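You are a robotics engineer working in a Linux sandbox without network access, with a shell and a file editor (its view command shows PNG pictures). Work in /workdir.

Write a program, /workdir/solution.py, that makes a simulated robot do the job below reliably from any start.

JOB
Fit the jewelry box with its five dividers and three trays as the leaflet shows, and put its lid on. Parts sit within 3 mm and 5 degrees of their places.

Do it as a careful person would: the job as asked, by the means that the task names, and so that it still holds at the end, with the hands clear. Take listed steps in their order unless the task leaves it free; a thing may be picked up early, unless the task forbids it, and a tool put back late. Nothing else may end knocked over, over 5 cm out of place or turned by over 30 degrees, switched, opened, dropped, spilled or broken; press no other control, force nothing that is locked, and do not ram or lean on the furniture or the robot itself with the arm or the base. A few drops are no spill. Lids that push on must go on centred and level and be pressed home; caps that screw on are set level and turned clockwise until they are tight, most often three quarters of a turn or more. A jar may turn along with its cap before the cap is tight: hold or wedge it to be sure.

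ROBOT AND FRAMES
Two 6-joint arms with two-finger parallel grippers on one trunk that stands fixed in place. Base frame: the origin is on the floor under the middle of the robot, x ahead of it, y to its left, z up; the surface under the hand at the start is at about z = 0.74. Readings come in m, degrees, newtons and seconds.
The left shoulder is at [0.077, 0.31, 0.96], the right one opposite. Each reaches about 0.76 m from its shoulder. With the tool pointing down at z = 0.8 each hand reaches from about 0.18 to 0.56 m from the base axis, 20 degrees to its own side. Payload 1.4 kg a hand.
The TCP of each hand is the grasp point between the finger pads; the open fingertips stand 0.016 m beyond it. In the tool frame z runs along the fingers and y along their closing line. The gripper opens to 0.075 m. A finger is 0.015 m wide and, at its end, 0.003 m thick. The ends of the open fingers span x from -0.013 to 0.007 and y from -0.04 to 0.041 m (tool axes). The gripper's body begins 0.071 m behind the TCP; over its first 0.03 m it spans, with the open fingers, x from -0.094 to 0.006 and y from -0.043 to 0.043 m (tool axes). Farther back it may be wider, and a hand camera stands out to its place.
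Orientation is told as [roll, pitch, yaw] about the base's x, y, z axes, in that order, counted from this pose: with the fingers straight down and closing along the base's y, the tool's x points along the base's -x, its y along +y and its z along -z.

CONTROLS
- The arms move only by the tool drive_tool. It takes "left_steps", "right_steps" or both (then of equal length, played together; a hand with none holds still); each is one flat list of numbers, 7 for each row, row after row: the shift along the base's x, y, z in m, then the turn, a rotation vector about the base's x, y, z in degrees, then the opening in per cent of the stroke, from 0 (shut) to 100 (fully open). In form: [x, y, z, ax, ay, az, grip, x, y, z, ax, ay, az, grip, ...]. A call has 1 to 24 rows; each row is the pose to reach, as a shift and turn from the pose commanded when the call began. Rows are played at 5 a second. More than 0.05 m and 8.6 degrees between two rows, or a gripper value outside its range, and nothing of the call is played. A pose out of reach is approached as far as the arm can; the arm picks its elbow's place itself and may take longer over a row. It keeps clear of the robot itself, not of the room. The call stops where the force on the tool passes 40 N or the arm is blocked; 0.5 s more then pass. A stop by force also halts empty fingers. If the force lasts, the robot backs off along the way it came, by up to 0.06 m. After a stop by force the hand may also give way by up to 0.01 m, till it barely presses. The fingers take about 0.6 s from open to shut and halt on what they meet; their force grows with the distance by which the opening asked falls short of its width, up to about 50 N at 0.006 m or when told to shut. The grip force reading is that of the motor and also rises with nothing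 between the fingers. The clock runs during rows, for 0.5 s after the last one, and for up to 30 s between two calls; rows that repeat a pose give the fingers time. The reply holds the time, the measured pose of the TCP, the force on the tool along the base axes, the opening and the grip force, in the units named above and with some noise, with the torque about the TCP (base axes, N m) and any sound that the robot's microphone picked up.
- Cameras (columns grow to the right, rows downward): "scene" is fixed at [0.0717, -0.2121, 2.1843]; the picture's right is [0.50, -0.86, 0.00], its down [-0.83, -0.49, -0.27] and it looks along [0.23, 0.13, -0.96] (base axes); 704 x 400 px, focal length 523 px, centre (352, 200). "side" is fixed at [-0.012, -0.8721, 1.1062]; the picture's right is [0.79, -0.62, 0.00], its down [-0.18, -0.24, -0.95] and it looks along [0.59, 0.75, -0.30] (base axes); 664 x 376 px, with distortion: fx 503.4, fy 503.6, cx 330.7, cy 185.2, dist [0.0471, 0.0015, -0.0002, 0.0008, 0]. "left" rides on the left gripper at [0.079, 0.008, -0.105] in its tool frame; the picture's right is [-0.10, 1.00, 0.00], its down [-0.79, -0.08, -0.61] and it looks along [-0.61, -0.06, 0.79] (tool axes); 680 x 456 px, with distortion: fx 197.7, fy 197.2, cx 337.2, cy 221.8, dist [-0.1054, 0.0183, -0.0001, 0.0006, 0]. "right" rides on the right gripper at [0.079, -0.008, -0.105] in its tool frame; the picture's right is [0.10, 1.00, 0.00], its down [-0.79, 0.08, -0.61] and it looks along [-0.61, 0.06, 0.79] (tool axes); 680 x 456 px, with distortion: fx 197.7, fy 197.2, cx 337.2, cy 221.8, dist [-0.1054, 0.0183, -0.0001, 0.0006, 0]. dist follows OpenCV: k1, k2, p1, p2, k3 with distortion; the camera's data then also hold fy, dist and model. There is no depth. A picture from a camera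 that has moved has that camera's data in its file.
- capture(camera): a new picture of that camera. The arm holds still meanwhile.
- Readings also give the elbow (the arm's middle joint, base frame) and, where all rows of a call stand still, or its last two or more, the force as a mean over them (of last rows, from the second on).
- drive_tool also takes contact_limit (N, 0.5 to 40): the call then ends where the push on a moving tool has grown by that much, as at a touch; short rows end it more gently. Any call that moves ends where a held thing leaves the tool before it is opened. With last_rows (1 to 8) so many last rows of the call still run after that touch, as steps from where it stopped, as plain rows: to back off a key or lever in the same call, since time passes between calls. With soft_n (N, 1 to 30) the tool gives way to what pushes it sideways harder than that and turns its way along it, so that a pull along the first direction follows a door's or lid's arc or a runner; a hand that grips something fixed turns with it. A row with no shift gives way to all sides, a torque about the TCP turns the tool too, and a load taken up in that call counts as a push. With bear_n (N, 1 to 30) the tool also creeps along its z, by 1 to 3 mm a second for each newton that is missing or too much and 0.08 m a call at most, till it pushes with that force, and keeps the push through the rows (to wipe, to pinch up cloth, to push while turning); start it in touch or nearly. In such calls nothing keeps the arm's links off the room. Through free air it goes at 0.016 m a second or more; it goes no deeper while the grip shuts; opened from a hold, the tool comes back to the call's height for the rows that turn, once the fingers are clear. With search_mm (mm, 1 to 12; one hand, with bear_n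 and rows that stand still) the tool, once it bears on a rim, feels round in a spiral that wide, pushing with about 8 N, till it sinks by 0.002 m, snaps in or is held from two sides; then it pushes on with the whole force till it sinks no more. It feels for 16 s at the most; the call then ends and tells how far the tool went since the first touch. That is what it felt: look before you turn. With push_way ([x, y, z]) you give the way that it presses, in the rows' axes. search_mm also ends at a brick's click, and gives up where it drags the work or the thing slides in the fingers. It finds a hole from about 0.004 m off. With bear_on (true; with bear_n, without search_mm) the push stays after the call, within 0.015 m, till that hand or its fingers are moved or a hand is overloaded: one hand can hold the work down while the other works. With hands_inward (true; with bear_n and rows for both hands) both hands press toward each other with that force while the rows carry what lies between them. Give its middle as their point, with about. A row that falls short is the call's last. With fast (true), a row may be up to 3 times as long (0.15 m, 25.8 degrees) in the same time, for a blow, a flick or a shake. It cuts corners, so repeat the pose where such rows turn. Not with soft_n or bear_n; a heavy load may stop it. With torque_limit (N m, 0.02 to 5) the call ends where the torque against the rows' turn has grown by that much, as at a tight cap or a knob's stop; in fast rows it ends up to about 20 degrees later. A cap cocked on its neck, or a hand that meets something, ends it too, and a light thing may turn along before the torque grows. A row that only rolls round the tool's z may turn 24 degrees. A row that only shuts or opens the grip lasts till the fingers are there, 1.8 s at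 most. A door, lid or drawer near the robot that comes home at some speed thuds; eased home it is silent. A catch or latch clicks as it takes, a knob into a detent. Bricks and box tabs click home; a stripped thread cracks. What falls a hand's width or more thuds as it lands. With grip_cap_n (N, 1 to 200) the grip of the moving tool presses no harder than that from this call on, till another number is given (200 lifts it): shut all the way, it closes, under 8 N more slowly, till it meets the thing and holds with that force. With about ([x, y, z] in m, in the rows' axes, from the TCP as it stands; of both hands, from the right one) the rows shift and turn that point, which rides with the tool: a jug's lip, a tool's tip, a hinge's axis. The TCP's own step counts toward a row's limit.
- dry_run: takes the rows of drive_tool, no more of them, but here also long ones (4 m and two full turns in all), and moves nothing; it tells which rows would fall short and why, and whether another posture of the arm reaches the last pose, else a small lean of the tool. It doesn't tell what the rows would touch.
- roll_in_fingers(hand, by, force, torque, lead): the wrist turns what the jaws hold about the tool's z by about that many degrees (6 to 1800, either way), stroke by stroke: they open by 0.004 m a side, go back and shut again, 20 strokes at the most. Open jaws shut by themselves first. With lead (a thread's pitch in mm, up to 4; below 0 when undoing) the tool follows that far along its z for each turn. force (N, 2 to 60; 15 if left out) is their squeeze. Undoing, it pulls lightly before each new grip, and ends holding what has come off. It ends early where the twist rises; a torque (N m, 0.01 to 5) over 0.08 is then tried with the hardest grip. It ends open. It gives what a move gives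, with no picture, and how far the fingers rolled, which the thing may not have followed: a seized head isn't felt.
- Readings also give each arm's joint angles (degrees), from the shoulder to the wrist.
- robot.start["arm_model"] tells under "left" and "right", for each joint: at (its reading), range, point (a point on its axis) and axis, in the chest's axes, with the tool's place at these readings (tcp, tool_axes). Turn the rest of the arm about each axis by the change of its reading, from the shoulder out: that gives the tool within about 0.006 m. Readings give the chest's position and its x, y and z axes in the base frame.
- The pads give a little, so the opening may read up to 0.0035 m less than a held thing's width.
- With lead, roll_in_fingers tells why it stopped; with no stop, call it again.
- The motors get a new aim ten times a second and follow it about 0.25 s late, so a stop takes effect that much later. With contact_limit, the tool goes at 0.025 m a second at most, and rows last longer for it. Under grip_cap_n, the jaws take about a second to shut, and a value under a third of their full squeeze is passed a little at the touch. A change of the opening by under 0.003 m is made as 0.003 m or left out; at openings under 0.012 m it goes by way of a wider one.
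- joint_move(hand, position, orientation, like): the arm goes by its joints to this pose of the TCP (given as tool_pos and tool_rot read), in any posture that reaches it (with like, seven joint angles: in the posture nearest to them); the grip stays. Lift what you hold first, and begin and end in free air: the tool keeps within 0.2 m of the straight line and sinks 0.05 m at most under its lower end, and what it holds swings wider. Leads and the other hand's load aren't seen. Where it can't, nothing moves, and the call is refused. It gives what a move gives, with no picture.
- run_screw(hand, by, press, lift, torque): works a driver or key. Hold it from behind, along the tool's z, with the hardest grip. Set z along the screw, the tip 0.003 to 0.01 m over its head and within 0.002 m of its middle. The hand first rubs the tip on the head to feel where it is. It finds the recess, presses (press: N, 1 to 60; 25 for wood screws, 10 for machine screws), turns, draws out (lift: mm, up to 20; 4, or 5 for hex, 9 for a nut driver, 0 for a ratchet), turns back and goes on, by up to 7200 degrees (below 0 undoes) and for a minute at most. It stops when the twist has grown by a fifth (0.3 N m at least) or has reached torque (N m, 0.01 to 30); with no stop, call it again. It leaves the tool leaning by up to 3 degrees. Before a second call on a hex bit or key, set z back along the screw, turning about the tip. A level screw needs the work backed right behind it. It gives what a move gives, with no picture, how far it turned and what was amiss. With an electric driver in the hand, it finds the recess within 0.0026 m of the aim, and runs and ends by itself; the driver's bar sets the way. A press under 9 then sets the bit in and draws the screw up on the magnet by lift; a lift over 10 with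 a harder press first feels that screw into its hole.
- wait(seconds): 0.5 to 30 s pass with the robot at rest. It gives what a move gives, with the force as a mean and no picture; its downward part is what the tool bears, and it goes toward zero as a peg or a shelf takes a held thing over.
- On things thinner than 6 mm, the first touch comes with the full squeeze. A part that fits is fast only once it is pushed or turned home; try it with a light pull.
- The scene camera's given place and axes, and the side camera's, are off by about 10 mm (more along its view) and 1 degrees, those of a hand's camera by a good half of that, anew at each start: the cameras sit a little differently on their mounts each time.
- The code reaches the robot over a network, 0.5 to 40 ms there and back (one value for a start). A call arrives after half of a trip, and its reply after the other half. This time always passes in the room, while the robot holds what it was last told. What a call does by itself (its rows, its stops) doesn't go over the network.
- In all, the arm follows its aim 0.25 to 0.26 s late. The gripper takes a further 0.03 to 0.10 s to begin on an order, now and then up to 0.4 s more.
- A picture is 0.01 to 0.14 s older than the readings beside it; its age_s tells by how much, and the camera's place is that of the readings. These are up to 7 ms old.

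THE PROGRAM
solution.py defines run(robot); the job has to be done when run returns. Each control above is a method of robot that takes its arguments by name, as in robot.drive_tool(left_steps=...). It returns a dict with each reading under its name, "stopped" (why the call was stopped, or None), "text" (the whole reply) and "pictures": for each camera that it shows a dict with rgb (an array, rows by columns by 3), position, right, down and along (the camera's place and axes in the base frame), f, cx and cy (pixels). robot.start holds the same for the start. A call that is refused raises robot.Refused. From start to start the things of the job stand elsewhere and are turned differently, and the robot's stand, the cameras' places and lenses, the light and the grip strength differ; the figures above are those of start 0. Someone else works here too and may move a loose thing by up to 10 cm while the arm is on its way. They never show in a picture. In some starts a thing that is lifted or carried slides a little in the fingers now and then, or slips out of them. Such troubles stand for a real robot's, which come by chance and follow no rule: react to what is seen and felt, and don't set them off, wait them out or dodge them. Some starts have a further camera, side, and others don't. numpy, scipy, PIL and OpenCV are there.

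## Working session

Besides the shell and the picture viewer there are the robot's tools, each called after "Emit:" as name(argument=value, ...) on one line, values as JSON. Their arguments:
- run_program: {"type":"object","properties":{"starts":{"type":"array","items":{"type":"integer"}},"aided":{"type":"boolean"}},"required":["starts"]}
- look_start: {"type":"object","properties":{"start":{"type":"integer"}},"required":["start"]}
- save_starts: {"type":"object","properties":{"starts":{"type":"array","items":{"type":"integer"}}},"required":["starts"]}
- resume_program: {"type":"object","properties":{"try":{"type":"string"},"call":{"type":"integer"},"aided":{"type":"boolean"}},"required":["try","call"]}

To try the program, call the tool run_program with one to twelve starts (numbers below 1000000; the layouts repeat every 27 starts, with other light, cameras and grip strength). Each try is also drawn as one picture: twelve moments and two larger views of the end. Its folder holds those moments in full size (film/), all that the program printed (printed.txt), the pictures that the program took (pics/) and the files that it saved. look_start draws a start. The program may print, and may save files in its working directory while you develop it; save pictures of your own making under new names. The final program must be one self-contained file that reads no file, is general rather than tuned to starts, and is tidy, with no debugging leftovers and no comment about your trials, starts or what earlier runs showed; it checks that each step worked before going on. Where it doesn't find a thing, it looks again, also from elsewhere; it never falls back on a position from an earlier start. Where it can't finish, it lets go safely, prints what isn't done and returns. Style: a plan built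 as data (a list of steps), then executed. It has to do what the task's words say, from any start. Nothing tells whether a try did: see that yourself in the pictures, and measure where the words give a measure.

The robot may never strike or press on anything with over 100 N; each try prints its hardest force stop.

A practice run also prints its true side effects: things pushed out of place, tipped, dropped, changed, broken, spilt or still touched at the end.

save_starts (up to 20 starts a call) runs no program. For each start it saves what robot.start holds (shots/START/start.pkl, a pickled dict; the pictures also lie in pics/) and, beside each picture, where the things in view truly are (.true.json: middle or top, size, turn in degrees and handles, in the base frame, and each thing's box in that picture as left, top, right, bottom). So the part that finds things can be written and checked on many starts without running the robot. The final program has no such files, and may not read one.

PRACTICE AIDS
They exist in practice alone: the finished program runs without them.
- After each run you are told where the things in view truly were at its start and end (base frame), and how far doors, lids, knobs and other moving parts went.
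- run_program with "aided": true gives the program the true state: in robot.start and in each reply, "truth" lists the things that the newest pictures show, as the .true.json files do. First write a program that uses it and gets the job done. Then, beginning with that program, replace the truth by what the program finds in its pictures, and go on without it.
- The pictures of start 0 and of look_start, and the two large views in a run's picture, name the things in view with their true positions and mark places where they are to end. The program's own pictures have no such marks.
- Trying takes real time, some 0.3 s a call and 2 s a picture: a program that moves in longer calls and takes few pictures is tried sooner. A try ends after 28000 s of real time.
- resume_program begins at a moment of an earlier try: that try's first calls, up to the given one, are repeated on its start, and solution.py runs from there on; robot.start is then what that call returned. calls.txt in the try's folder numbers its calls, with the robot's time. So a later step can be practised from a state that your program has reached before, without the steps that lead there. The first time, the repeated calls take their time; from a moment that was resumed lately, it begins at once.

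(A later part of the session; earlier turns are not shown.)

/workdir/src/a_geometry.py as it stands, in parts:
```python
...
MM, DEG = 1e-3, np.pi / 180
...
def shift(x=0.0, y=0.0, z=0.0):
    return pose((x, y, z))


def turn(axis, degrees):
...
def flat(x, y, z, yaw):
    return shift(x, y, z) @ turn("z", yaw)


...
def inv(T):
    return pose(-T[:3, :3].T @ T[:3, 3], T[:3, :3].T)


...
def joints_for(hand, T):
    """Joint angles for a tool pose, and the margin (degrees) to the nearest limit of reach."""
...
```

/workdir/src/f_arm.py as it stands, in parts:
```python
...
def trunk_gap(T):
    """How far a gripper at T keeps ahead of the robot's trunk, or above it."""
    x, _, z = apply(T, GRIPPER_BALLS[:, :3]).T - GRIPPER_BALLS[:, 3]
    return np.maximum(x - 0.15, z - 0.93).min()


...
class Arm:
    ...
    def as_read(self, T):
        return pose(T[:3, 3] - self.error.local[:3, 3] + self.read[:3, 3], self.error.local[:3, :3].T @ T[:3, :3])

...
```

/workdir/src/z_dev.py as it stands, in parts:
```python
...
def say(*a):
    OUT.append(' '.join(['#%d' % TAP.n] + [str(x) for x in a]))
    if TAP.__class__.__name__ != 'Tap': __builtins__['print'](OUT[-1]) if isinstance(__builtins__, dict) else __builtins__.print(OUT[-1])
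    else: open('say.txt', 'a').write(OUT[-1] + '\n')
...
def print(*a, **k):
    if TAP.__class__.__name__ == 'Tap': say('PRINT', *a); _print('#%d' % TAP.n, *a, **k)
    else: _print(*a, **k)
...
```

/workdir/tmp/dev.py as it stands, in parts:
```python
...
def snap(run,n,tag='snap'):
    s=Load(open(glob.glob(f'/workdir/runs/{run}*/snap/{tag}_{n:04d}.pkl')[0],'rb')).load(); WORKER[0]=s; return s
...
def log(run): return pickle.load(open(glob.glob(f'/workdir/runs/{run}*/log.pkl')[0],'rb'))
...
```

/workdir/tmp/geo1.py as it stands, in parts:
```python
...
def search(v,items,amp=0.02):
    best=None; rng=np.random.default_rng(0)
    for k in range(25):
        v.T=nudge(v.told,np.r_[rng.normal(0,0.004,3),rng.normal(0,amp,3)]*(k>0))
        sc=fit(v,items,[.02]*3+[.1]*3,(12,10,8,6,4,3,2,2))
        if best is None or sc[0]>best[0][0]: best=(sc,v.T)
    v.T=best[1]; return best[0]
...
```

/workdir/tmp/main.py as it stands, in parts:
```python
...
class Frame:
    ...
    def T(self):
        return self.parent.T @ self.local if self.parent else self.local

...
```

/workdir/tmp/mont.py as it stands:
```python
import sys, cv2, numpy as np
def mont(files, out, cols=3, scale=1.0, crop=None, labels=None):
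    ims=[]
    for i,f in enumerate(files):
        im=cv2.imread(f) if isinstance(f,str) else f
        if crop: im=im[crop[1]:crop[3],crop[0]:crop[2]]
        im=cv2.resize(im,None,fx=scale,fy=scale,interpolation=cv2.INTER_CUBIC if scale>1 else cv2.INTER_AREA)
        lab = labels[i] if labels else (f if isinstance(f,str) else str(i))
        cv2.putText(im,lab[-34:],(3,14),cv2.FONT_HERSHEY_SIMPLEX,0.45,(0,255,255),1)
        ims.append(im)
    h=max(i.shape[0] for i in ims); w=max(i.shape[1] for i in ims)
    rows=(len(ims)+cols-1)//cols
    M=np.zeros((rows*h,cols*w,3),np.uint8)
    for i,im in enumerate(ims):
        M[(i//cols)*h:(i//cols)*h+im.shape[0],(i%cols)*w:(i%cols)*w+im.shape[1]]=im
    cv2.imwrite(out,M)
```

```bash
cd /workdir; echo "--- 13"; sed -n "/put_in ('lid'/,\$p" runs/018_start13/say.txt | cut -c1-250; echo "--- 25"; sed -n "/put_in ('lid'/,\$p" runs/018_start25/say.txt | cut -c1-250
```

```text
--- 13
#621 ==== put_in ('lid', 0, 0, 0) t=574 real=748
#621 approach lid right pitch 35 roll 0 w 14.0 cost 1.8 [ 664.9 -379.7  745.6] -1
#623 look R lid:0.88/315/s3+
#625 look R lid:0.85/308/s1
#635 look R lid:0.79/256/s0
#636 gripped w 13.7 miss [ 0.5 -0.4  0.2 -0.1 -0.3  0.1] err [-11.2  -4.6  -0.2   1.   -2.5  -2.2]
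#639 look R lid:0.74/262/s0
#639 hold [-0.4 -0.2 -0.3  0.1  0.4 -0.2] w 13.7
#641 look R lid:0.80/251/s0
#641 hold [-0.3 -0.2 -0.4  0.1  0.4 -0.2] w 13.7
#643 look R lid:0.80/251/s0 box:X0.43/134/s7+++ rel [ 7.3 -3.5 22.8 -1.2 -1.9 -1. ]
#644 look L box:0.90/210/s8+
#644   rematch lid:0.91/270/s2+ rel [ 2.4 -0.6 25.  -1.8 -2.1 -1.2]
#649 look R lid:0.80/251/s0 box:0.68/97/s12+++ rel [ 6.2  1.8  9.6 -0.2 -0.   0.1]
#650 look L box:0.86/156/s5
#650   rematch lid:0.85/195/s3 rel [ 6.1  1.6  9.4 -0.2 -0.2  0.1]
#651 look R lid:0.91/211/s2 box:X0.45/44/s4+++ rel [ 6.1  1.6  9.3 -0.2 -0.2  0.1]
#652 look L box:0.88/160/s3
#652   rematch lid:0.86/201/s1 rel [ 6.1  1.7  9.5 -0.3 -0.2  0.2]
#665    lower False 13 -0.7,-0.2,2.3|-0.2 f0.7 ; -0.9,0.2,0.7|-0.2 f1.3 ; -1.0,-0.1,0.1|-0.1 f3.5 ; -1.2,-0.1,0.1|-0.1 f6.0 ; -0.9,0.4,0.4|-0.1 f5.6 ; -0.9,0.6,0.5|-0.1 f3.7 ; -0.9,0.5,0.8|-0.2 f2.8 F [1.9 1.4 0.4]
#666 look R lid:0.87/240/s0 box:0.73/59/s8+ rel [ 0.7  4.   0.6  0.1  0.1 -0.1]
#667 look L box:0.69/149/s14+++
#667   rematch lid:0.79/208/s8 rel [ 0.5  3.3 -0.7  0.7 -0.3 -0.5]
#669    lower False 2 0.8,3.5,-1.1|-0.4 f2.8 ; 0.2,2.9,-1.5|-0.3 f8.7 F [ 1.  -0.5  6.3]
#670 look R lid:0.84/241/s1 box:X0.50/40/s0+++ rel [ 0.3  2.9 -1.4  0.5 -0.3 -0.3]
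#671 look L box:0.70/127/s1+++
#671   rematch lid:0.80/194/s1 rel [ 0.7  3.  -0.9  0.5 -0.2 -0.4]
#674 look R box:- lid:0.85/312/s0 rel [ 0.6  3.3 -0.6  0.7 -0.2 -0.4]
#675 look L box:0.68/119/s4+++
#675   rematch lid:0.78/232/s1 rel [ 0.8  2.9 -0.7  0.7 -0.3 -0.3]
#675 truth [('long ', -0.2, 20.4, 22.0, 0), ('long ', -0.7, -20.6, 22.0, 0), ('short', 44.1, -0.8, 22.0, 0), ('short', -0.8, -1.2, 22.0, 0), ('short', -45.9, -0.6, 22.0, 0), ('red-l', -59.4, 0.7, 45.0, 0), ('green', -1.0, -0.2, 45.0, 0), ('blue-', 59
#677 PRINT done
#677 PRINT end t=633 real=818
--- 25
#654 ==== put_in ('lid', 0, 0, 0) t=619 real=806
#654 approach lid right pitch 40 roll 4 w 14.0 cost 3.4 [ 709.  -270.8  746. ] 28
#656 look R lid:0.94/339/s1+
#658 look R lid:0.84/312/s4
#668 look R lid:0.82/267/s2+
#669 gripped w 13.8 miss [-1.6  1.5  1.4 -0.  -0.3  0.3] err [ 5.5 -7.1 -3.9 -0.8 -1.1  0.9]
#671 !! stopped in row 5 (right hand): the held thing left the tool; the commanded pose is now the measured one ["right joints allow a turn about the tool's z of: [140.0, -90.0]", 'stopped in row 5 (right hand): the held thing left the tool; the comm
#671 PRINT put the lid on: the right arm stopped: stopped in row 5 (right hand): the held thing left the tool; the commanded pose is now the measured one
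#675 survey box(363,120,-102) board(590,385,90) board(554,-226,87) lid(668,-280,28)
#675 ==== put_in ('lid', 0, 0, 0) t=646 real=830
#675 approach lid right pitch 30 roll 0 w 14.0 cost 1.2 [ 667.5 -280.   746. ] 28
#677 look R lid:0.97/298/s1+
#679 look R lid:0.95/294/s1
#689 look R lid:0.88/272/s1
#690 gripped w 13.8 miss [-2.2  0.1  0.7  0.1 -0.5 -0. ] err [ 4.5 -8.3 -4.8 -1.5 -0.7  0.7]
#693 look R lid:0.89/258/s0
#693 hold [ 2.4 -0.1 -0.9 -0.1  0.5 -0.2] w 13.8
#696 look R lid:0.92/225/s12+
#696 hold [ 6.1 -0.1  4.7 -0.1  0.9 -0.4] w 13.3
#698 look R lid:0.92/251/s0 box:- rel [ 7.8 -3.6 16.3 -0.8 -2.2  0.3]
#699 look L box:0.61/302/s4+++
#699   rematch lid:0.96/331/s4+ rel [ 6.1 -7.1 14.2  1.7 -1.9  0.2]
#706 look R lid:0.86/251/s1 box:0.84/32/s5 rel [ 4.7 -2.7 12.7 -0.6 -0.8  0.2]
#707 look L box:X0.55/272/s3+++
#710 look R lid:0.91/229/s0 box:- rel [ 3.3 -2.6  9.4 -0.4 -0.5  0.2]
#711 look L box:X0.56/263/s3+++
#711 PRINT put the lid on: the box does not show where it should
#716 survey box(363,121,-103) board(589,385,90) board(553,-225,87)
#716 ==== put_in ('lid', 0, 0, 0) t=697 real=886
#719 look R lid:0.92/248/s3
#719 hold [ 7.6 -0.3  7.9 -0.3  0.7 -0.5] w 13.1
#721 look R lid:0.92/249/s1 box:- rel [10.   0.1 24.4 -0.1 -1.7 -0.2]
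#722 look L box:0.83/356/s3
#722   rematch lid:0.95/349/s1+ rel [ 4.8  1.4 27.4 -1.6 -1.3 -0.4]
#726 look R lid:0.94/225/s1 box:- rel [ 4.  -1.3 14.  -0.3 -0.6 -0. ]
#727 look L box:0.64/269/s3+++
#727   rematch lid:0.97/315/s2 rel [ 4.5 -2.1 13.4 -0.4 -0.7 -0.1]
#734 look R lid:0.90/250/s0 box:0.76/29/s3 rel [ 2.5  1.   7.1 -0.  -0.2 -0. ]
#735 look L box:0.65/262/s1+++
#735   rematch lid:0.98/353/s2 rel [ 2.4  1.6  7.1 -0.  -0.3 -0.1]
#745    lower False 10 0.2,1.0,2.3|-0.0 f2.4 ; 0.4,0.8,1.0|0.0 f2.8 ; 0.4,0.8,0.9|0.0 f3.1 ; 0.3,0.6,0.9|0.0 f2.7 ; 0.3,0.4,0.8|0.0 f2.4 ; 0.4,0.5,0.5|-0.1 f3.5 ; 0.3,0.3,0.6|-0.1 f5.6 F [ 0.2 -2.4  3.4]
#746 look R lid:0.93/248/s3 box:- rel [-0.4  0.3  0.6  0.2  1.  -0.1]
#747 look L box:0.99/152/s0
#747   rematch lid:0.98/245/s2 rel [-0.4  1.2  1.5  0.1  1.1 -0.1]
#754 look R lid:0.93/253/s0 box:0.81/31/s2 rel [ 4.6 -0.6 14.2 -0.1 -0.8 -0.1]
#755 look L box:0.62/269/s0+++
#755   rematch lid:0.91/308/s4 rel [ 4.1 -0.7 12.9 -0.1 -1.  -0.1]
#760 look R lid:0.92/226/s1 box:- rel [ 1.6 -0.1  6.1  0.2 -0.3 -0. ]
#761 look L box:0.63/251/s1+++
#761   rematch lid:0.95/349/s3 rel [ 0.4  0.3  6.1  0.1 -0.2 -0.1]
#776    lower True 15 -3.6,1.2,0.3|0.2 f9.1 ; -3.8,1.3,0.5|0.2 f1.8 ; -4.0,0.5,0.4|0.3 f3.0 ; -3.9,0.6,0.4|0.2 f8.4 ; -3.8,0.7,0.7|0.1 f0.6 ; -3.1,0.7,0.3|0.0 f0.0 ; -2.8,0.7,-0.0|-0.1 f4.2 F [ 0.  -0.5  2.1]
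#777 look R lid:0.90/227/s3 box:0.79/57/s9+ rel [ 1.5  1.3 -0.8  0.2  0.8 -0.2]
#778 look L box:0.99/152/s2
#778   rematch lid:X0.57/234/s13+++ rel [ 1.4  1.4 -1.   0.2  0.7 -0.2]
#778    lower False 0  F 0
#779 look R lid:0.91/253/s1 box:- rel [ 1.3  1.3 -0.8  0.2  0.9 -0.2]
#780 look L box:0.99/152/s0
#780   rematch lid:X0.57/232/s12+++ rel [ 1.2  1.4 -0.8  0.3  0.9 -0.2]
#783 look R box:- lid:0.92/296/s16+ rel [ 4.2 -0.5 -0.5  0.   0.4 -0.2]
#784 look L box:0.87/198/s2
#784   rematch lid:0.64/382/s10+++ rel [ 3.5  0.8  1.  -0.1  0.6 -0.4]
#784 truth [('long ', -0.6, 20.4, 22.0, 0), ('long ', -0.4, -20.6, 22.0, 0), ('short', 44.9, 1.1, 22.0, 0), ('short', 0.0, 0.0, 22.0, 0), ('short', -44.1, 0.1, 22.0, 0), ('red-l', -58.5, -0.2, 45.0, 0), ('green', 0.0, 0.0, 45.0, 0), ('blue-', 59.2, 1
#787 PRINT done
#787 PRINT end t=766 real=969
```

```bash
cd /workdir; cat tmp/dev.py; cat tmp/t_v.py; for s in 1 7 17 2 9; do echo "--- $s"; sed -n "/put_in ('lid'/,\$p" runs/018_start$s/say.txt | grep -E "approach|lower|hold|wiggle" | cut -c1-250; done
```

```text
import sys,pickle,glob,json,os
src=open('/workdir/tmp/main.py').read()+'\n'+open('/workdir/src/z_dev.py').read()
exec(compile(src,'devsol','exec'),globals())
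sys.path.insert(0,'/workdir/tmp')
from mont import mont
class _T: n=0; t=0; truth=[]
TAP=_T()
def snap(run,n,tag='snap'):
    s=Load(open(glob.glob(f'/workdir/runs/{run}*/snap/{tag}_{n:04d}.pkl')[0],'rb')).load(); WORKER[0]=s; return s
def pic(run,n):
    k=sorted(int(x[-8:-4]) for x in glob.glob(f'/workdir/runs/{run}*/snap/snap_*')).index(n); f=sorted((x for x in glob.glob(f'/workdir/runs/{run}*/pics/*.png') if '/000_' not in x),key=lambda x:int(os.path.basename(x).split('_')[0]))[k]; d=json.load(open(f[:-3]+'json')); d['rgb']=cv2.imread(f)[...,::-1].copy(); d['name']=f.split('_')[-1][:-4]; return d
def log(run): return pickle.load(open(glob.glob(f'/workdir/runs/{run}*/log.pkl')[0],'rb'))
def overlay(p,view,fits,scale=2):
    im=cv2.resize(p['rgb'][...,::-1],None,fx=scale,fy=scale,interpolation=cv2.INTER_CUBIC)
    for e,f,ex in fits:
        px,n,_=e.project(view,f.M); o,w=edge_offsets(view,e,px,n,1.5)
        for q,a,b in zip(px,o,w): cv2.circle(im,tuple(np.round(((q+.5)*scale-.5)*8).astype(int).tolist()),7,(0,255,0) if b>0 and abs(a)<.8 else (0,0,255),-1,cv2.LINE_AA,3)
    return im
exec(open('tmp/dev.py').read())
# usage: t_v.py kinds run:n[:x0,y0,x1,y1] ...
names=sys.argv[1].split(','); ims=[]; S=float(os.environ.get('S',2))
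for a in sys.argv[2:]:
    run,n,*crop=a.split(':'); n=int(n)
    s=snap(run,n); p=pic(run,n); arm=[a for a in s.arms if a.hand==p['name']][0]
    arm.view=s.hand_view(arm,p); fits=[]
    for name in names:
        for t in s.of_kind(name):
            if t.located:
                FITS.clear(); s.match(arm.view,arm,t); fits+=FITS[-1:]
    im=overlay(p,arm.view,[] if os.environ.get('RAW') else fits,S)
    if crop: x0,y0,x1,y1=[int(int(v)*S) for v in crop[0].split(',')]; im=im[y0:y1,x0:x1]
    ims.append(im)
W=max(i.shape[1] for i in ims)
cv2.imwrite('tmp/a.png',np.vstack([np.pad(i,((0,4),(0,W-i.shape[1]),(0,0))) for i in ims]))
--- 1
#829 approach lid right pitch 40 roll 0 w 60.0 cost 4.8 [ 715.2 -250.1  746. ] 78
#846 hold [ 1.2  0.  -1.8 -0.1  0.2 -0.2] w 59.6
#850 hold [ 0.9  0.  -1.4 -0.1  0.3 -0.2] w 59.6
#876    lower False 13 0.0,1.2,1.2|-0.1 f2.1 ; 0.7,1.5,1.0|-0.2 f4.7 ; -0.2,0.9,1.1|-0.1 f2.9 ; 0.2,1.4,1.0|-0.1 f0.7 ; 0.8,1.5,0.3|-0.2 f4.4 ; 0.7,1.4,0.4|-0.2 f3.8 ; 0.4,1.3,0.8|-0.2 f2.9 F [0.  0.6 1.3]
#881    lower False 3 0.4,-0.3,0.2|0.0 f3.9 ; 0.8,-0.1,-0.5|0.1 f7.6 F [-2.9 -1.1  6. ]
--- 7
#617 approach lid right pitch 45 roll 4 w 60.0 cost 6.4 [ 734.7 -261.2  746. ] 131
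#635 hold [-1.7  0.5  2.  -1.5 -0.5 -0.1] w 59.7
#639 hold [ 1.1  0.8  6.4 -1.2 -8.2  0.1] w 59.4
#664    lower False 10 -1.0,-1.0,2.6|0.1 f2.4 ; -0.3,0.3,1.6|-0.1 f3.6 ; -0.1,0.5,1.6|-0.1 f4.3 ; -0.1,0.5,1.6|-0.1 f3.6 ; -0.5,0.4,1.8|0.0 f3.3 ; 0.3,2.1,2.3|-0.1 f1.7 ; -0.3,1.4,1.6|-0.1 f2.7 F [-2.8 -2.4 -0.5]
#667    lower False 1 0.8,0.2,0.9|0.2 f4.2 F [-1.4  0.4  1. ]
--- 17
#880 approach lid right pitch 35 roll -4 w 60.0 cost 4.2 [ 680.8 -385.5  744. ] 60
#898 hold [-0.9 -0.2 -0.4  3.  -0.6  0.2] w 59.9
#902 hold [-1.  -0.2 -0.2  3.1 -0.5  0.2] w 59.9
#925    lower True 6 -0.6,0.3,6.1|0.2 f-0.2 ; -0.7,0.2,4.7|0.2 f0.3 ; -0.9,0.3,3.2|0.3 f1.7 ; 0.3,0.4,1.2|0.1 f-0.3 ; 0.1,0.1,1.0|0.1 f0.5 ; -0.1,0.8,0.0|-0.1 f2.1 F [-0.8 -1.   0.8]
#928    lower False 1 0.6,0.2,0.2|-0.0 f5.6 F [-0.8 -0.2  4.3]
--- 2
#653 approach lid right pitch 15 roll 0 w 14.0 cost 0.0 [ 389.8 -312.6  746.1] 68
#671 hold [-2.5  0.2 -0.7  0.2  0.3 -0.2] w 13.6
#675 hold [-2.4  0.2 -0.8  0.2  0.3 -0.1] w 13.6
#698    lower False 8 -0.1,-1.0,6.4|0.2 f0.3 ; 0.2,-1.4,5.7|0.0 f1.5 ; 0.7,-1.2,5.3|-0.1 f2.9 ; 0.7,-1.2,5.2|-0.2 f3.4 ; 0.3,-1.2,5.1|-0.3 f3.4 ; -0.1,-1.2,4.8|-0.3 f3.2 ; -0.4,-1.7,5.1|-0.3 f3.2 F [-1.2  0.3  0.3]
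#724    lower False 9 0.2,1.4,5.8|0.1 f2.9 ; 0.2,1.4,5.8|0.1 f1.2 ; 0.3,1.4,4.9|0.1 f5.1 ; 0.5,1.4,4.9|0.1 f5.1 ; 0.2,1.5,5.0|0.1 f2.2 ; 0.3,1.5,4.5|-0.0 f5.1 ; 0.5,1.6,4.6|0.0 f4.2 F [-1.9 -1.1  1.6]
#752    lower True 13 -1.6,1.2,5.6|-0.1 f3.3 ; -0.0,-0.1,6.6|-0.1 f1.0 ; 0.1,-0.2,6.3|-0.1 f0.2 ; 0.3,-0.9,5.6|-0.1 f1.4 ; 1.0,-1.5,3.6|-0.1 f1.8 ; 1.4,-2.5,1.6|0.0 f0.4 ; 1.7,-2.1,-0.1|-0.1 f7.8 F [0.2 0.7 5.1]
#754    lower False 0  F 0
--- 9
#636 approach lid right pitch 25 roll 0 w 14.0 cost 0.4 [ 645.9 -362.5  746. ] 165
#654 hold [ 0.5  0.  -2.2 -0.2 -0.1  0. ] w 13.6
#659 hold [ 0.9 -0.  -2.4 -0.1 -0.1  0. ] w 13.6
#687    lower False 12 -1.2,-0.5,3.1|0.2 f3.6 ; -1.3,-0.6,3.0|0.1 f4.5 ; -1.2,-0.4,2.6|0.1 f4.7 ; -1.4,-0.5,2.4|0.1 f5.5 ; -1.3,-0.4,2.5|0.1 f2.4 ; -0.9,0.0,2.4|0.1 f1.9 ; -0.8,-0.0,2.3|0.1 f3.9 F [ 0.4 -1.2  2.1]
#711    lower True 7 0.6,0.7,6.0|-0.1 f-0.4 ; 0.7,0.6,4.3|-0.1 f0.0 ; 1.1,0.9,3.1|-0.1 f0.3 ; 0.7,0.7,1.8|-0.1 f0.6 ; 0.3,0.5,1.4|-0.1 f2.0 ; -0.3,-0.1,0.8|0.0 f1.4 ; -0.9,-0.7,-0.4|0.1 f2.7 F [-2.9 -4.   0.8]
#714    lower False 1 0.1,0.1,-0.2|0.0 f6.6 F [-0.4 -1.4  4.7]
```

```bash
cd /workdir; S=1.5 python tmp/t_v.py box,lid 018_start13:667 018_start13:675 >/dev/null; cp tmp/a.png tmp/b.png; S=1.5 python tmp/t_v.py box,lid 018_start25:761 018_start25:784 > /dev/null
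```

```text
(no output)
```

View /workdir/tmp/b.png

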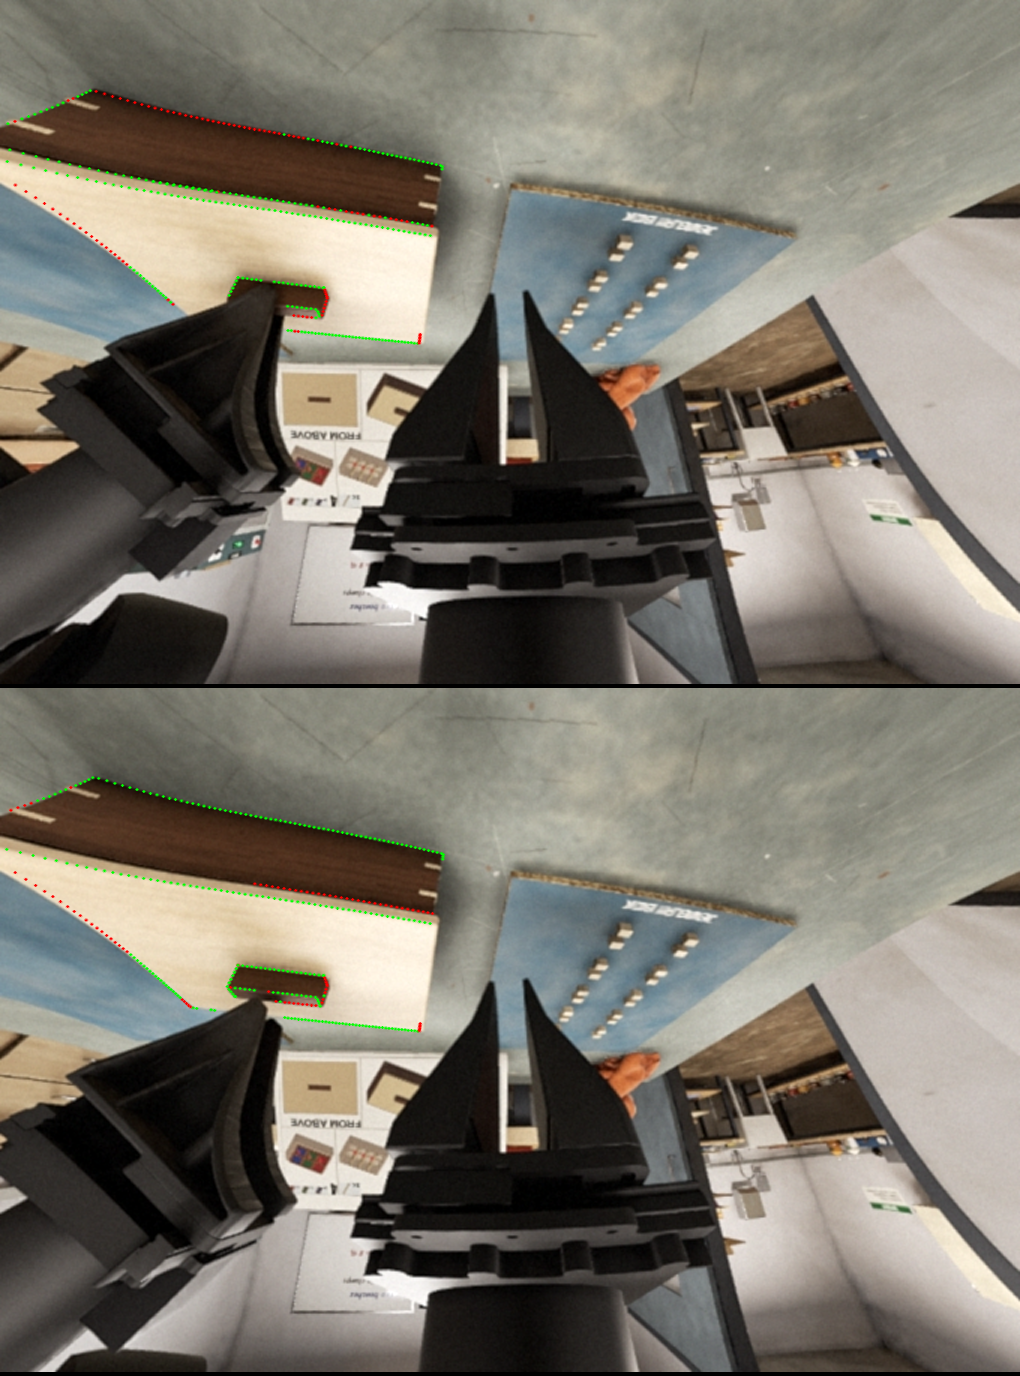

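View /workdir/tmp/a.png

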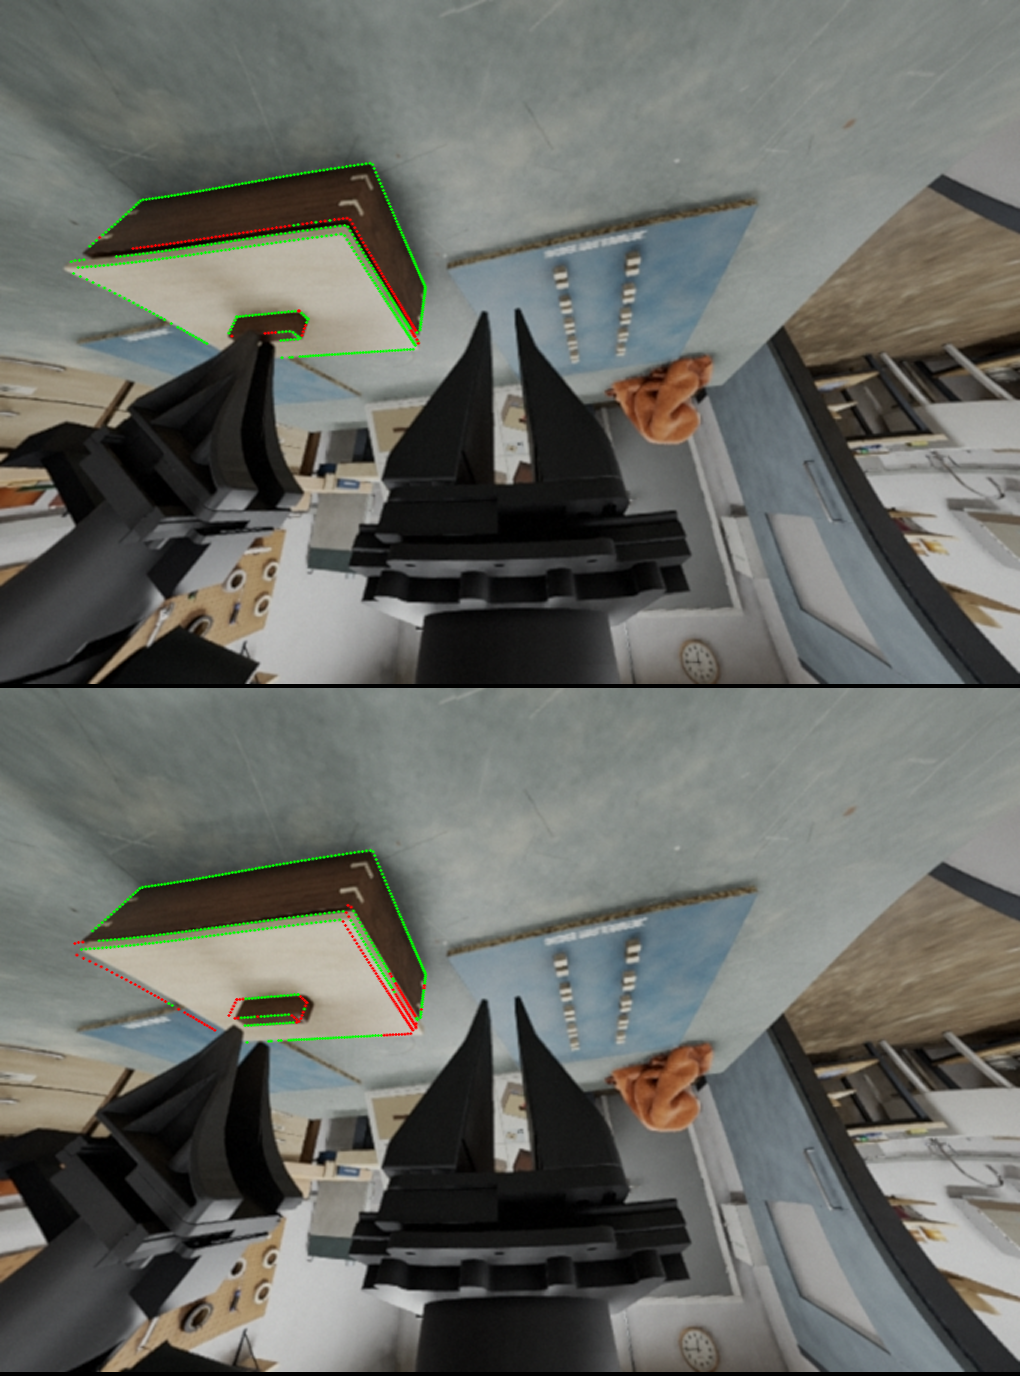

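```bash
cd /workdir; python - <<'E'
import glob,re
for f in sorted(glob.glob('runs/01[78]_*/say.txt')):
    out=[];cur=None;prev=None
    for l in open(f):
        if 'put_in' in l: cur=l.split("'")[1]
        if 'gripped' in l: prev=None
        m=re.search(r'hold \[(.*?)\]',l)
        if m:
            v=[float(x) for x in m.group(1).split()]
            if prev is None:
                if max(abs(v[0]),abs(v[2]))>3.5 or abs(v[4])>3: out.append('%s lift %s'%(cur,v[0:5:2]))
            else:
                d=[round(a-b,1) for a,b in zip(v,prev)]
                if max(abs(d[0]),abs(d[2]))>1.5 or abs(d[4])>1.5: out.append('%s carry %s'%(cur,d[0:5:2]))
            prev=v
        if 'left the tool' in l and '!!' in l: out.append(cur+' LEFT')
    print(f.split('/')[1],out)
E
echo; sed -n "/put_in ('red'/,\$p" runs/018_start22/say.txt | cut -c1-220
```

```text
017_start0 []
017_start1 ['lid LEFT']
017_start17 ['blue lift [-3.3, -4.0, -0.6]']
017_start2 []
017_start22 []
017_start7 []
018_start1 ['green LEFT']
018_start13 ['long lift [-1.1, -4.0, -0.2]']
018_start17 []
018_start2 []
018_start22 []
018_start25 ['lid LEFT', 'lid carry [3.7, 5.6, 0.4]', 'lid carry [1.5, 3.2, -0.2]']
018_start7 ['lid carry [2.8, 4.4, -7.7]']
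018_start9 []

#431 ==== put_in ('red', -59.5, 0, 0, (3, 0)) t=390 real=532
#431 approach red right pitch 30 roll 0 w 6.0 cost 1.8 [ 301.2 -297.2  745. ] 48
#433 look R red:0.83/415/s10+
#435 look R red:0.88/381/s7+
#445 look R red:0.85/408/s2
#446 gripped w 4.8 miss [ 1.1 -1.4  0.1  0.4 -0.2  0. ] err [ 1.3  1.1 -3.7  1.8  1.6 -2.1]
#449 look R red:0.90/347/s0
#449 hold [-1.6  0.1 -0.1 -0.3 -0.4 -0. ] w 4.8
#453 look R red:0.59/325/s12+++
#453 hold [-1.5 -0.3  0.4  0.5 -0.5 -0.4] w 4.9
#455 look R red:0.73/323/s10+ box:0.83/256/s8+ rel [12.4  3.9 21.3  7.   8.9 25.4]
#456 look L box:0.75/357/s4+
#456   rematch red:0.60/78/s3+++ rel [12.4  4.2 21.   6.5  8.8 25.1]
#457 PRINT put the red tray on the left: the right arm stopped: out of reach
#458 PRINT put the red tray on the left: the right arm stopped: out of reach
#459 PRINT put the red tray on the left: the right arm stopped: out of reach
#466    lower False 6 5.7,-3.6,28.6|24.7 f0.0 ; 5.5,-3.3,27.3|24.6 f5.2 F [1.5 2.8 5.9]
#470 PRINT not done: put the red tray on the left; put the green tray in the middle; put the blue tray on the right; put the lid on
#470 PRINT end t=451 real=594
```

```bash
cd /workdir; awk '{n=substr($1,2)+0} (n>=335&&n<=440)||(n>=600&&n<=712)' runs/018_start1/say.txt | cut -c1-200 | grep -v "look L box" 
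```

```text
#343    lower True 7 -0.0,0.0,32.9|0.1 f-0.3 ; 0.2,0.5,31.3|0.2 f-0.5 ; 0.4,0.2,30.6|0.1 f0.9 ; 0.0,0.6,30.1|0.2 f0.0 ; 0.3,0.3,27.3|0.1 f1.3 ; 0.5,0.1,26.8|0.1 f1.0 ; 1.2,-0.6,24.2|-0.1 f1.2 F [-0.1 
#350    lower True 5 0.1,-0.2,15.7|0.0 f-0.3 ; 0.8,0.4,15.0|-0.0 f-0.8 ; -0.1,0.8,14.4|0.1 f0.0 ; -0.0,-0.2,13.7|-0.0 f0.2 ; -0.4,0.2,11.4|0.1 f1.1 F [-0.1  1.2  1.3]
#359    lower False 8 0.0,-0.9,-1.5|-0.1 f3.6 ; -0.3,-0.7,-1.8|-0.1 f6.9 F [-1.6  0.1  7.1]
#360 look L short:- box:0.93/430/s1 rel [-0.2 -0.3 -0.7 -0.2 -0.1 -0. ]
#361 look R box:0.85/416/s0
#361   rematch short:- rel [-0.2 -0.2 -0.7 -0.2 -0.1 -0.1]
#366 look R box:0.86/463/s0
#366   rematch short:- rel [-0.7 -0.9 -4.8 -0.   0.8  0. ]
#366 PRINT fit the middle short divider: the short does not sit in its place
#369 survey box(415,58,-78) board(581,405,87) board(585,-209,88) short(556,407,88) red(550,-275,35) green(690,18,63) blue(475,-113,48) lid(712,-253,78)
#369 ==== put_in ('short', 0, 0, 90) t=350 real=461
#369 approach short left pitch 15 roll 0 w 6.0 cost 1.0 [413.6  58.  743.8] 13
#371 look L short:1.00/61/s0 box:0.96/457/s5
#373 look L short:1.00/65/s0 box:0.96/481/s1
#383 look L short:1.00/61/s0 box:0.86/416/s1
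#384 gripped w 5.4 miss [-0.8 -1.1  0.8  0.3 -0.   0.2] err [ 3.1 14.2 -3.2  2.4  0.5 -1.4]
#387 look L short:0.94/34/s1
#387 hold [-0.5 -0.2 -1.4 -0.1  1.2 -0.1] w 5.4
#389 look L short:0.91/34/s0
#389 hold [-0.4 -0.1 -1.9 -0.   1.2 -0.1] w 5.4
#391 look L short:0.91/34/s0 box:0.93/531/s1 rel [-1.3 -0.7 77.7  0.   0.6 -0.2]
#392 look R box:0.90/381/s0
#392   rematch short:0.90/111/s0 rel [-1.4 -0.9 78.1  0.1  0.5 -0.2]
#400 look L short:0.90/39/s0 box:0.95/531/s1 rel [-1.1 -0.1 63.1 -0.1  0.2 -0. ]
#401 look R box:0.90/339/s2
#401   rematch short:0.94/102/s0 rel [-1.1 -0.1 63.1  0.   0.2 -0. ]
#407 look L short:0.97/39/s0 box:0.95/516/s0 rel [ 0.2  0.8 57.6  0.2 -0.   0. ]
#408 look R box:0.90/353/s2
#408   rematch short:0.92/92/s0 rel [ 0.2  0.8 57.6  0.2 -0.   0. ]
#414    lower True 6 -0.4,0.7,55.8|0.0 f0.8 ; -0.8,0.3,53.8|0.0 f0.6 ; -0.0,0.1,53.0|0.0 f1.1 ; 0.5,0.5,50.1|0.0 f0.0 ; 0.1,0.5,49.1|0.1 f0.0 ; 0.2,-0.3,47.8|-0.0 f0.8 F [-0.3 -0.2  1.3]
#415 look L short:0.89/38/s0 box:0.95/494/s0 rel [-0.   0.1 48.  -0.   0.   0.1]
#416 look R box:0.86/372/s0
#416   rematch short:0.91/81/s0 rel [-0.1  0.1 48.2  0.   0.   0.1]
#424    lower True 4 0.1,-0.4,32.3|0.1 f0.3 ; 0.1,-0.5,29.2|0.1 f-0.6 ; 0.6,-0.5,26.8|-0.0 f0.0 ; 0.6,-0.7,25.0|-0.0 f-0.3 F [-1.   0.1  0.2]
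#433    lower True 7 -0.2,0.7,18.3|0.2 f0.1 ; -0.2,0.4,17.1|0.1 f0.4 ; 0.6,-0.3,16.4|0.0 f-0.2 ; 0.6,-0.2,14.1|0.1 f-0.3 ; 0.3,0.0,12.8|0.0 f-0.8 ; 0.4,0.2,12.0|0.0 f1.2 ; 0.0,-0.0,10.0|0.1 f0.5 F [0.
#600 look L green:1.00/211/s1
#610 look L green:1.00/120/s1
#611 gripped w 2.8 miss [ 0.5  1.8 -0.4 -0.1 -0.2 -0.1] err [ 5.2 11.4 -2.1  2.3  0.6 -1. ]
#614 look L green:0.97/108/s0
#614 hold [-1.  -0.2  1.   0.   0.5  0. ] w 2.8
#616 look L green:0.68/101/s0+++
#616 hold [-0.9 -0.2  0.8 -0.2  0.7 -0.1] w 2.8
#619 look L green:0.71/101/s2+++ box:0.97/392/s4+ rel [-5.  -1.8 47.  -0.7  1.5 -0.4]
#620 look R box:0.84/317/s1+
#620   rematch green:0.93/291/s1 rel [-5.  -1.9 47.1 -0.4  1.6 -0.3]
#628 look L green:0.86/99/s1 box:0.89/388/s4 rel [ 4.3 -1.7 34.2 -0.2  0.1 -0.5]
#629 look R box:0.88/331/s2
#629   rematch green:0.95/329/s1 rel [ 4.5 -1.8 34.2 -0.1  0.1 -0.7]
#633 look L green:0.84/97/s0 box:0.89/389/s4 rel [ 4.5 -1.2 30.2 -0.3 -0.2  0.1]
#634 look R box:0.87/316/s1
#634   rematch green:0.94/331/s2 rel [ 4.7 -1.4 30.1 -0.3 -0.2  0. ]
#640    lower True 6 2.6,-0.6,28.6|0.2 f0.2 ; 4.4,-1.8,27.7|-0.1 f0.7 ; 4.1,-1.0,25.8|0.0 f0.6 ; 4.3,-0.1,24.7|0.2 f0.7 ; 3.6,-0.1,22.8|0.2 f1.5 ; 3.8,0.6,21.0|0.2 f0.5 F [-0.8  0.8  0.4]
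#641 look L green:0.88/67/s0 box:0.92/381/s0 rel [ 3.8  0.6 21.1 -0.3 -0.4  0.1]
#642 look R box:0.89/319/s1
#642   rematch green:0.86/365/s1 rel [ 3.9  0.6 21.2 -0.1 -0.4  0.1]
#647    lower True 5 3.3,0.2,19.7|-0.3 f0.8 ; 2.9,0.3,19.1|-0.2 f1.1 ; 2.3,-0.2,16.7|-0.1 f0.6 ; 2.3,0.1,15.7|-0.2 f1.5 ; 1.8,-1.0,13.8|-0.2 f1.8 F [-0.1  0.3  1.7]
#649    lower False 2 1.2,0.2,10.6|-0.0 f0.6 ; 1.9,0.5,9.5|-0.1 f5.3 F [-2.4 -0.5  5.2]
#649    lower False 0  F [-2.4 -0.5  5.2]
#650 look L green:1.00/55/s0 box:0.95/367/s0 rel [ 1.4  0.9  9.7  0.   0.  -0.1]
#651 look R box:0.91/319/s0
#651   rematch green:0.84/364/s0 rel [ 1.5  0.7  9.8  0.2  0.  -0.1]
#651    wiggle
#652    lower True 0  F [-2.5  0.2  1.9]
#654    lower False 2 5.2,1.5,8.6|-0.1 f1.6 ; 4.9,1.5,8.4|0.0 f6.2 F [-1.6 -1.4  6.1]
#655 look L green:1.00/51/s0 box:0.87/341/s1 rel [ 5.7  1.   8.1  0.3 -1.2 -0.1]
#656 look R box:0.81/321/s1
#656   rematch green:0.91/356/s1 rel [ 5.6  0.7  8.3  0.5 -1.2 -0. ]
#657    wiggle
#658    lower True 0  F [-0.3 -0.7  0.1]
#660    lower False 2 -1.3,-1.0,10.4|0.0 f2.1 ; 0.5,0.5,9.3|0.1 f5.2 F [-3.1  0.6  5.1]
#660    lower False 0  F [-3.1  0.6  5.1]
#661 look L green:1.00/52/s0 box:0.95/363/s0 rel [0.4 0.5 9.6 0.1 0.1 0.1]
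#662 look R box:0.91/327/s0
#662   rematch green:0.83/363/s0 rel [0.4 0.5 9.8 0.3 0.1 0.1]
#662    wiggle
#663    lower True 0  F [-1.5 -3.7  3.2]
#666    lower False 2 4.4,1.5,8.8|0.0 f3.2 ; 4.0,1.7,8.3|0.1 f4.9 F [-2.5 -3.2  4.8]
#667 look L green:1.00/51/s0 box:0.84/341/s1 rel [ 4.7  0.9  8.2  0.2 -1.1  0.1]
#668 look R box:0.80/321/s1
#668   rematch green:0.90/325/s0 rel [ 4.7  0.6  8.4  0.4 -1.1  0.1]
#669    wiggle
#670    lower True 0  F [-0.4  0.1  1.9]
#671    lower False 1 -2.5,-0.6,8.9|0.1 f7.9 F [-3.  -1.3  7.8]
#671    lower False 0  F [-3.  -1.3  7.8]
#672 look L green:1.00/51/s0 box:0.94/344/s2 rel [-1.1  0.   9.  -0.3  0.6  0.1]
#673 look R box:0.90/332/s7
#673   rematch green:0.88/343/s1 rel [-0.9  0.2  9.3 -0.   0.6  0.1]
#673    wiggle
#674    lower True 0  F [-1.2 -1.   5.5]
#674    lower False 0  F [-1.2 -1.   5.5]
#674    lower False 0  F [-1.2 -1.   5.5]
#675 look L green:0.98/55/s0 box:0.92/367/s3 rel [ 1.1  0.5  9.  -0.1  0.3  0.1]
#676 look R box:0.84/335/s0
#676   rematch green:0.87/361/s1 rel [1.2 0.2 9.2 0.1 0.3 0.1]
#677    wiggle
#678    lower True 0  F [ 0.9 -2.7 -1.1]
#680    lower False 2 -1.9,-1.3,12.6|0.0 f0.8 ; -1.8,0.4,9.5|0.1 f6.4 F [-3.5 -0.9  6.3]
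#680    lower False 0  F [-3.5 -0.9  6.3]
#681 look L green:0.98/54/s0 box:0.95/365/s0 rel [-1.7  0.1  9.5 -0.2  0.6  0.1]
#682 look R box:0.90/341/s0
#682   rematch green:0.82/357/s1 rel [-1.6  0.1  9.7 -0.   0.6  0.1]
#682    wiggle
#683    lower True 0  F [-2.7  0.8  2.3]
#685    lower False 0  F [-4.2  0.1  9.8]
#686 look L green:1.00/51/s0 box:0.94/342/s0 rel [ 1.1  0.6  8.8  0.1  0.  -0.1]
#687 look R box:0.82/336/s0
#687   rematch green:0.85/362/s1 rel [ 1.2  0.6  8.9  0.4  0.1 -0.1]
#688    wiggle
#689 PRINT put the green tray in the middle: the green does not go down
#694 survey box(416,62,-77) board(582,406,88) board(587,-207,88) blue(477,-112,48) lid(715,-250,78)
#694 ==== put_in ('green', -0.3, 0, 0, (3, 2)) t=668 real=846
#695 !! stopped in row 17 (left hand): the held thing left the tool; the commanded pose is now the measured one ["left joints allow a turn about the tool's z of: [140.0, -100.0]", 'stopped in row 17 (
#695 PRINT put the green tray in the middle: the left arm stopped: stopped in row 17 (left hand): the held thing left the tool; the commanded pose is now the measured one
#698 survey box(417,63,-78) board(582,405,88) board(587,-207,88) green(362,268,52) blue(477,-112,48) lid(715,-250,78)
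#698 ==== put_in ('green', -0.3, 0, 0, (3, 2)) t=681 real=862
#698 approach green left pitch 10 roll 0 w 6.0 cost 0.0 [362.5 267.5 745. ] 52
#700 look L green:0.98/488/s1+
#702 look L green:0.99/455/s1
#712 look L green:0.99/419/s2
```

```bash
cd /workdir; cat > tmp/t_a.py <<'E'
exec(open('tmp/dev.py').read())
s=snap('018_start22',449,'seat'); arm=s.arms[1]; t=arm.held
place=flat(-59.5*MM,0,36*MM,0)
for h in (0,180):
  for tool in (inv(t.local),arm.grasp.tool):
    for z in (0,.051):
        P=shift(z=z)@s.box.T@place@turn('z',h)@tool
        print(h,z,joints_for('right',arm.as_read(P)),trunk_gap(P))
print(joints_for('right',arm.read))
L=log('018_start22')
for i in range(447,458):
    n,k,r=L[i]; print(i+1,n,r.get('right_joint angles'),[l[:300] for l in r['text'].splitlines() if 'reach' in l])
E
python tmp/t_a.py; grep -B7 "PRINT" runs/018_start17/say.txt | cut -c1-170
```

```text
0 0 (array([ 62.1,  82.1,  13.8, 103.9, 107.5, 141.5]), np.float64(-95.18470861715215)) 0.14242891155695261
0 0.051 (array([ 62.1,  77.4,  13.8, 108.6, 107.5, 141.5]), np.float64(-105.18928758429736)) 0.14242891155695261
0 0 (array([ 62.1,  82.1,  13.8, 104.1, 108. , 141.6]), np.float64(-94.84660468794891)) 0.1422377886982842
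0 0.051 (array([ 62.1,  77.4,  13.8, 108.8, 108. , 141.6]), np.float64(-104.88293194959186)) 0.1422377886982842
180 0 (array([ 56.5,  68.5,  37.6,  57.1,  74.1, -45.1]), np.float64(8.461719559771389)) 0.14207163649018414
180 0.051 (array([ 56.5,  74.2,  14.7,  74.4,  74.1, -45.1]), np.float64(-1.7845981358413)) 0.14207163649018414
180 0 (array([ 56.5,  68.8,  37. ,  57.3,  73.6, -45.2]), np.float64(7.9384742553758025)) 0.14227381201402808
180 0.051 (array([ 56.5,  74.6,  13.8,  74.8,  73.6, -45.2]), np.float64(-2.3546474689973573)) 0.14227381201402808
(array([-17.9, -14.7, 147.1,  33.9,  69.8, -65.7]), np.float64(24.91656537905058))
448 drive_tool [-17.9, -14.7, 0.0, 147.1, 33.9, 69.8, -65.7] []
449 capture None []
450 drive_tool [-18.0, -14.8, 0.0, 147.0, 34.6, 69.7, -65.9] []
451 drive_tool [29.3, 39.5, 0.0, 68.5, 77.3, 91.4, 55.0] []
452 drive_tool [61.7, 74.4, 0.0, 18.1, 84.0, 110.1, 113.9] []
453 capture None []
454 drive_tool [61.8, 73.2, 0.0, 21.8, 81.3, 109.8, 113.9] []
455 capture None []
456 capture None []
457 drive_tool [61.9, 74.0, 0.0, 20.3, 81.8, 109.6, 113.9] ["right hand out of reach, approached as far as the arm can: row 1 (row 1: the arm can't take that pose from this posture; short by 0.003 m and 2.0 degrees)"]
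458 drive_tool [61.9, 73.3, 0.0, 21.1, 81.6, 109.5, 114.3] ["right hand out of reach, approached as far as the arm can: row 1 (row 1: the arm can't take that pose from this posture; short by 0.008 m and 0.0 degrees)"]
#292    lower False 8 -0.0,0.3,-0.4|0.0 f3.7 ; 0.1,0.1,-0.9|0.0 f7.5 F [1.5 0.1 7.7]
#293 look L short:- box:0.97/446/s0 rel [ 0.2  0.3 -0.4 -0.  -0.1 -0. ]
#294 look R box:0.97/345/s1
#294   rematch short:- rel [ 0.2  0.3 -0.3 -0.  -0.1 -0. ]
#298 look L box:0.96/501/s4 short:0.98/66/s0 rel [ 0.7 -0.4 -3.3 -0.2 -0.8 -0.2]
#299 look R box:0.93/428/s1
#299   rematch short:- rel [ 0.7 -0.4 -3.3 -0.2 -0.8 -0.2]
#299 PRINT fit the right short divider: the short does not sit in its place
--
#463    lower False 8 -0.1,-0.1,-0.6|0.0 f3.9 ; -0.3,-0.1,-0.9|0.1 f6.2 F [-1.3  1.   6. ]
#464 look L short:- box:0.93/418/s1 rel [ 0.  -0.2 -0.  -0.1  0.1  0. ]
#465 look R box:0.86/399/s1
#465   rematch short:- rel [ 0.  -0.2  0.  -0.   0.1  0. ]
#469 look L box:0.95/478/s4 short:0.97/66/s1 rel [ 0.5 -0.9 -4.9  0.  -1.  -0.2]
#470 look R box:0.88/469/s1
#470   rematch short:- rel [ 0.5 -0.9 -4.9  0.  -1.  -0.2]
#470 PRINT fit the middle short divider: the short does not sit in its place
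--
#636 ==== put_in ('red', -59.5, 0, 0, (3, 0)) t=627 real=767
#636 approach red right pitch 15 roll 0 w 6.0 cost 0.1 [ 488.9 -341.7  745.1] 140
#639 look R red:0.79/365/s2
#641 look R red:X0.32/362/s4+++
#641   rematch red:0.81/328/s9+
#649 look R red:X0.17/298/s16+++
#649   rematch red:X0.32/297/s3+++
#649 PRINT put the red tray on the left: the red is not where it was
--
#929 look R lid:0.85/222/s3 box:0.99/107/s2 rel [ 0.  -0.8  0.4 -0.3  0.   0.2]
#930 look L box:0.89/140/s1
#930   rematch lid:0.96/139/s1 rel [ 0.1 -0.6  0.5 -0.4  0.   0.1]
#933 look R box:0.94/63/s2 lid:0.85/228/s1 rel [-0.2 -0.8  1.  -0.1  0.3  0.3]
#934 look L box:0.98/144/s1
#934   rematch lid:0.98/197/s1 rel [-0.2 -0.8  0.9 -0.3  0.3  0.3]
#934 truth [('long ', 0.1, 20.4, 22.0, 0), ('long ', -0.1, -20.4, 22.0, 0), ('short', 44.9, -0.4, 22.0, 0), ('short', 0.0, 0.0, 22.0, 0), ('short', -44.9, 0.4, 22.0, 0), 
#937 PRINT done
#937 PRINT end t=950 real=1120
```

```bash
cd /workdir; cat > tmp/t_a.py <<'E'
exec(open('tmp/dev.py').read())
import sys
def track(run,name,lo=0,hi=9999):
    L=log(run); last=None
    for i,(n,k,r) in enumerate(L):
        tr=r.get('truth') or []
        tr=tr['things'] if isinstance(tr,dict) else tr
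        for x in tr:
            if x['name'].startswith(name) and lo<=i+1<=hi:
                v=(np.round(np.array(x['centre'])*1000).tolist(),x['yaw'],x['tilt'])
                if v!=last: print(i+1,n,r.get('time_s'),v); last=v
if __name__=='__main__': track(sys.argv[1],sys.argv[2],*map(int,sys.argv[3:]))
E
cp tmp/t_a.py tmp/track.py; python tmp/track.py 018_start17 red 0 670; S=1 python tmp/t_v.py red 018_start17:639 018_start17:641 018_start17:649 > /dev/null; sed -n "/put_in ('red'/,/hold/p" runs/018_start17/say.txt | cut -c1-200
```

```text
1 drive_tool 4.6 ([489.0, -344.0, 758.0], 141.0, 0)
640 drive_tool 637.3 ([526.0, -314.0, 758.0], 141.0, 0)
641 capture None ([531.0, -310.0, 758.0], 141.0, 0)
642 drive_tool 639.2 ([553.0, -293.0, 758.0], 141.0, 0)
668 drive_tool 676.4 ([554.0, -291.0, 758.0], 141.0, 0)
669 drive_tool 677.8 ([553.0, -291.0, 772.0], 141.0, 0)
670 drive_tool 679.1 ([536.0, -276.0, 833.0], 142.0, 0)
#636 ==== put_in ('red', -59.5, 0, 0, (3, 0)) t=627 real=767
#636 approach red right pitch 15 roll 0 w 6.0 cost 0.1 [ 488.9 -341.7  745.1] 140
#639 look R red:0.79/365/s2
#641 look R red:X0.32/362/s4+++
#641   rematch red:0.81/328/s9+
#649 look R red:X0.17/298/s16+++
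#649   rematch red:X0.32/297/s3+++
#649 PRINT put the red tray on the left: the red is not where it was
#653 survey box(412,18,-101) board(527,298,87) board(531,-322,89) red(553,-292,140) green(260,-160,90) blue(530,-548,91) lid(677,-385,60)
#653 ==== put_in ('red', -59.5, 0, 0, (3, 0)) t=655 real=794
#653 approach red right pitch 15 roll 0 w 6.0 cost 0.3 [ 552.5 -292.4  745. ] 140
#655 look R red:0.82/364/s0 lid:0.93/200/s2+
#657 look R red:0.95/388/s2 lid:0.76/115/s1
#667 look R red:0.91/358/s2 lid:0.76/75/s0
#668 gripped w 4.9 miss [-0.4  1.9  0.5 -0.3 -0.3 -0.1] err [-0.7  0.6 -2.4  2.3 -0.6 -0.5]
#671 look R red:0.90/385/s0
#671 hold [ 0.2 -0.2 -1.   0.1  0.2 -0.1] w 4.9
```

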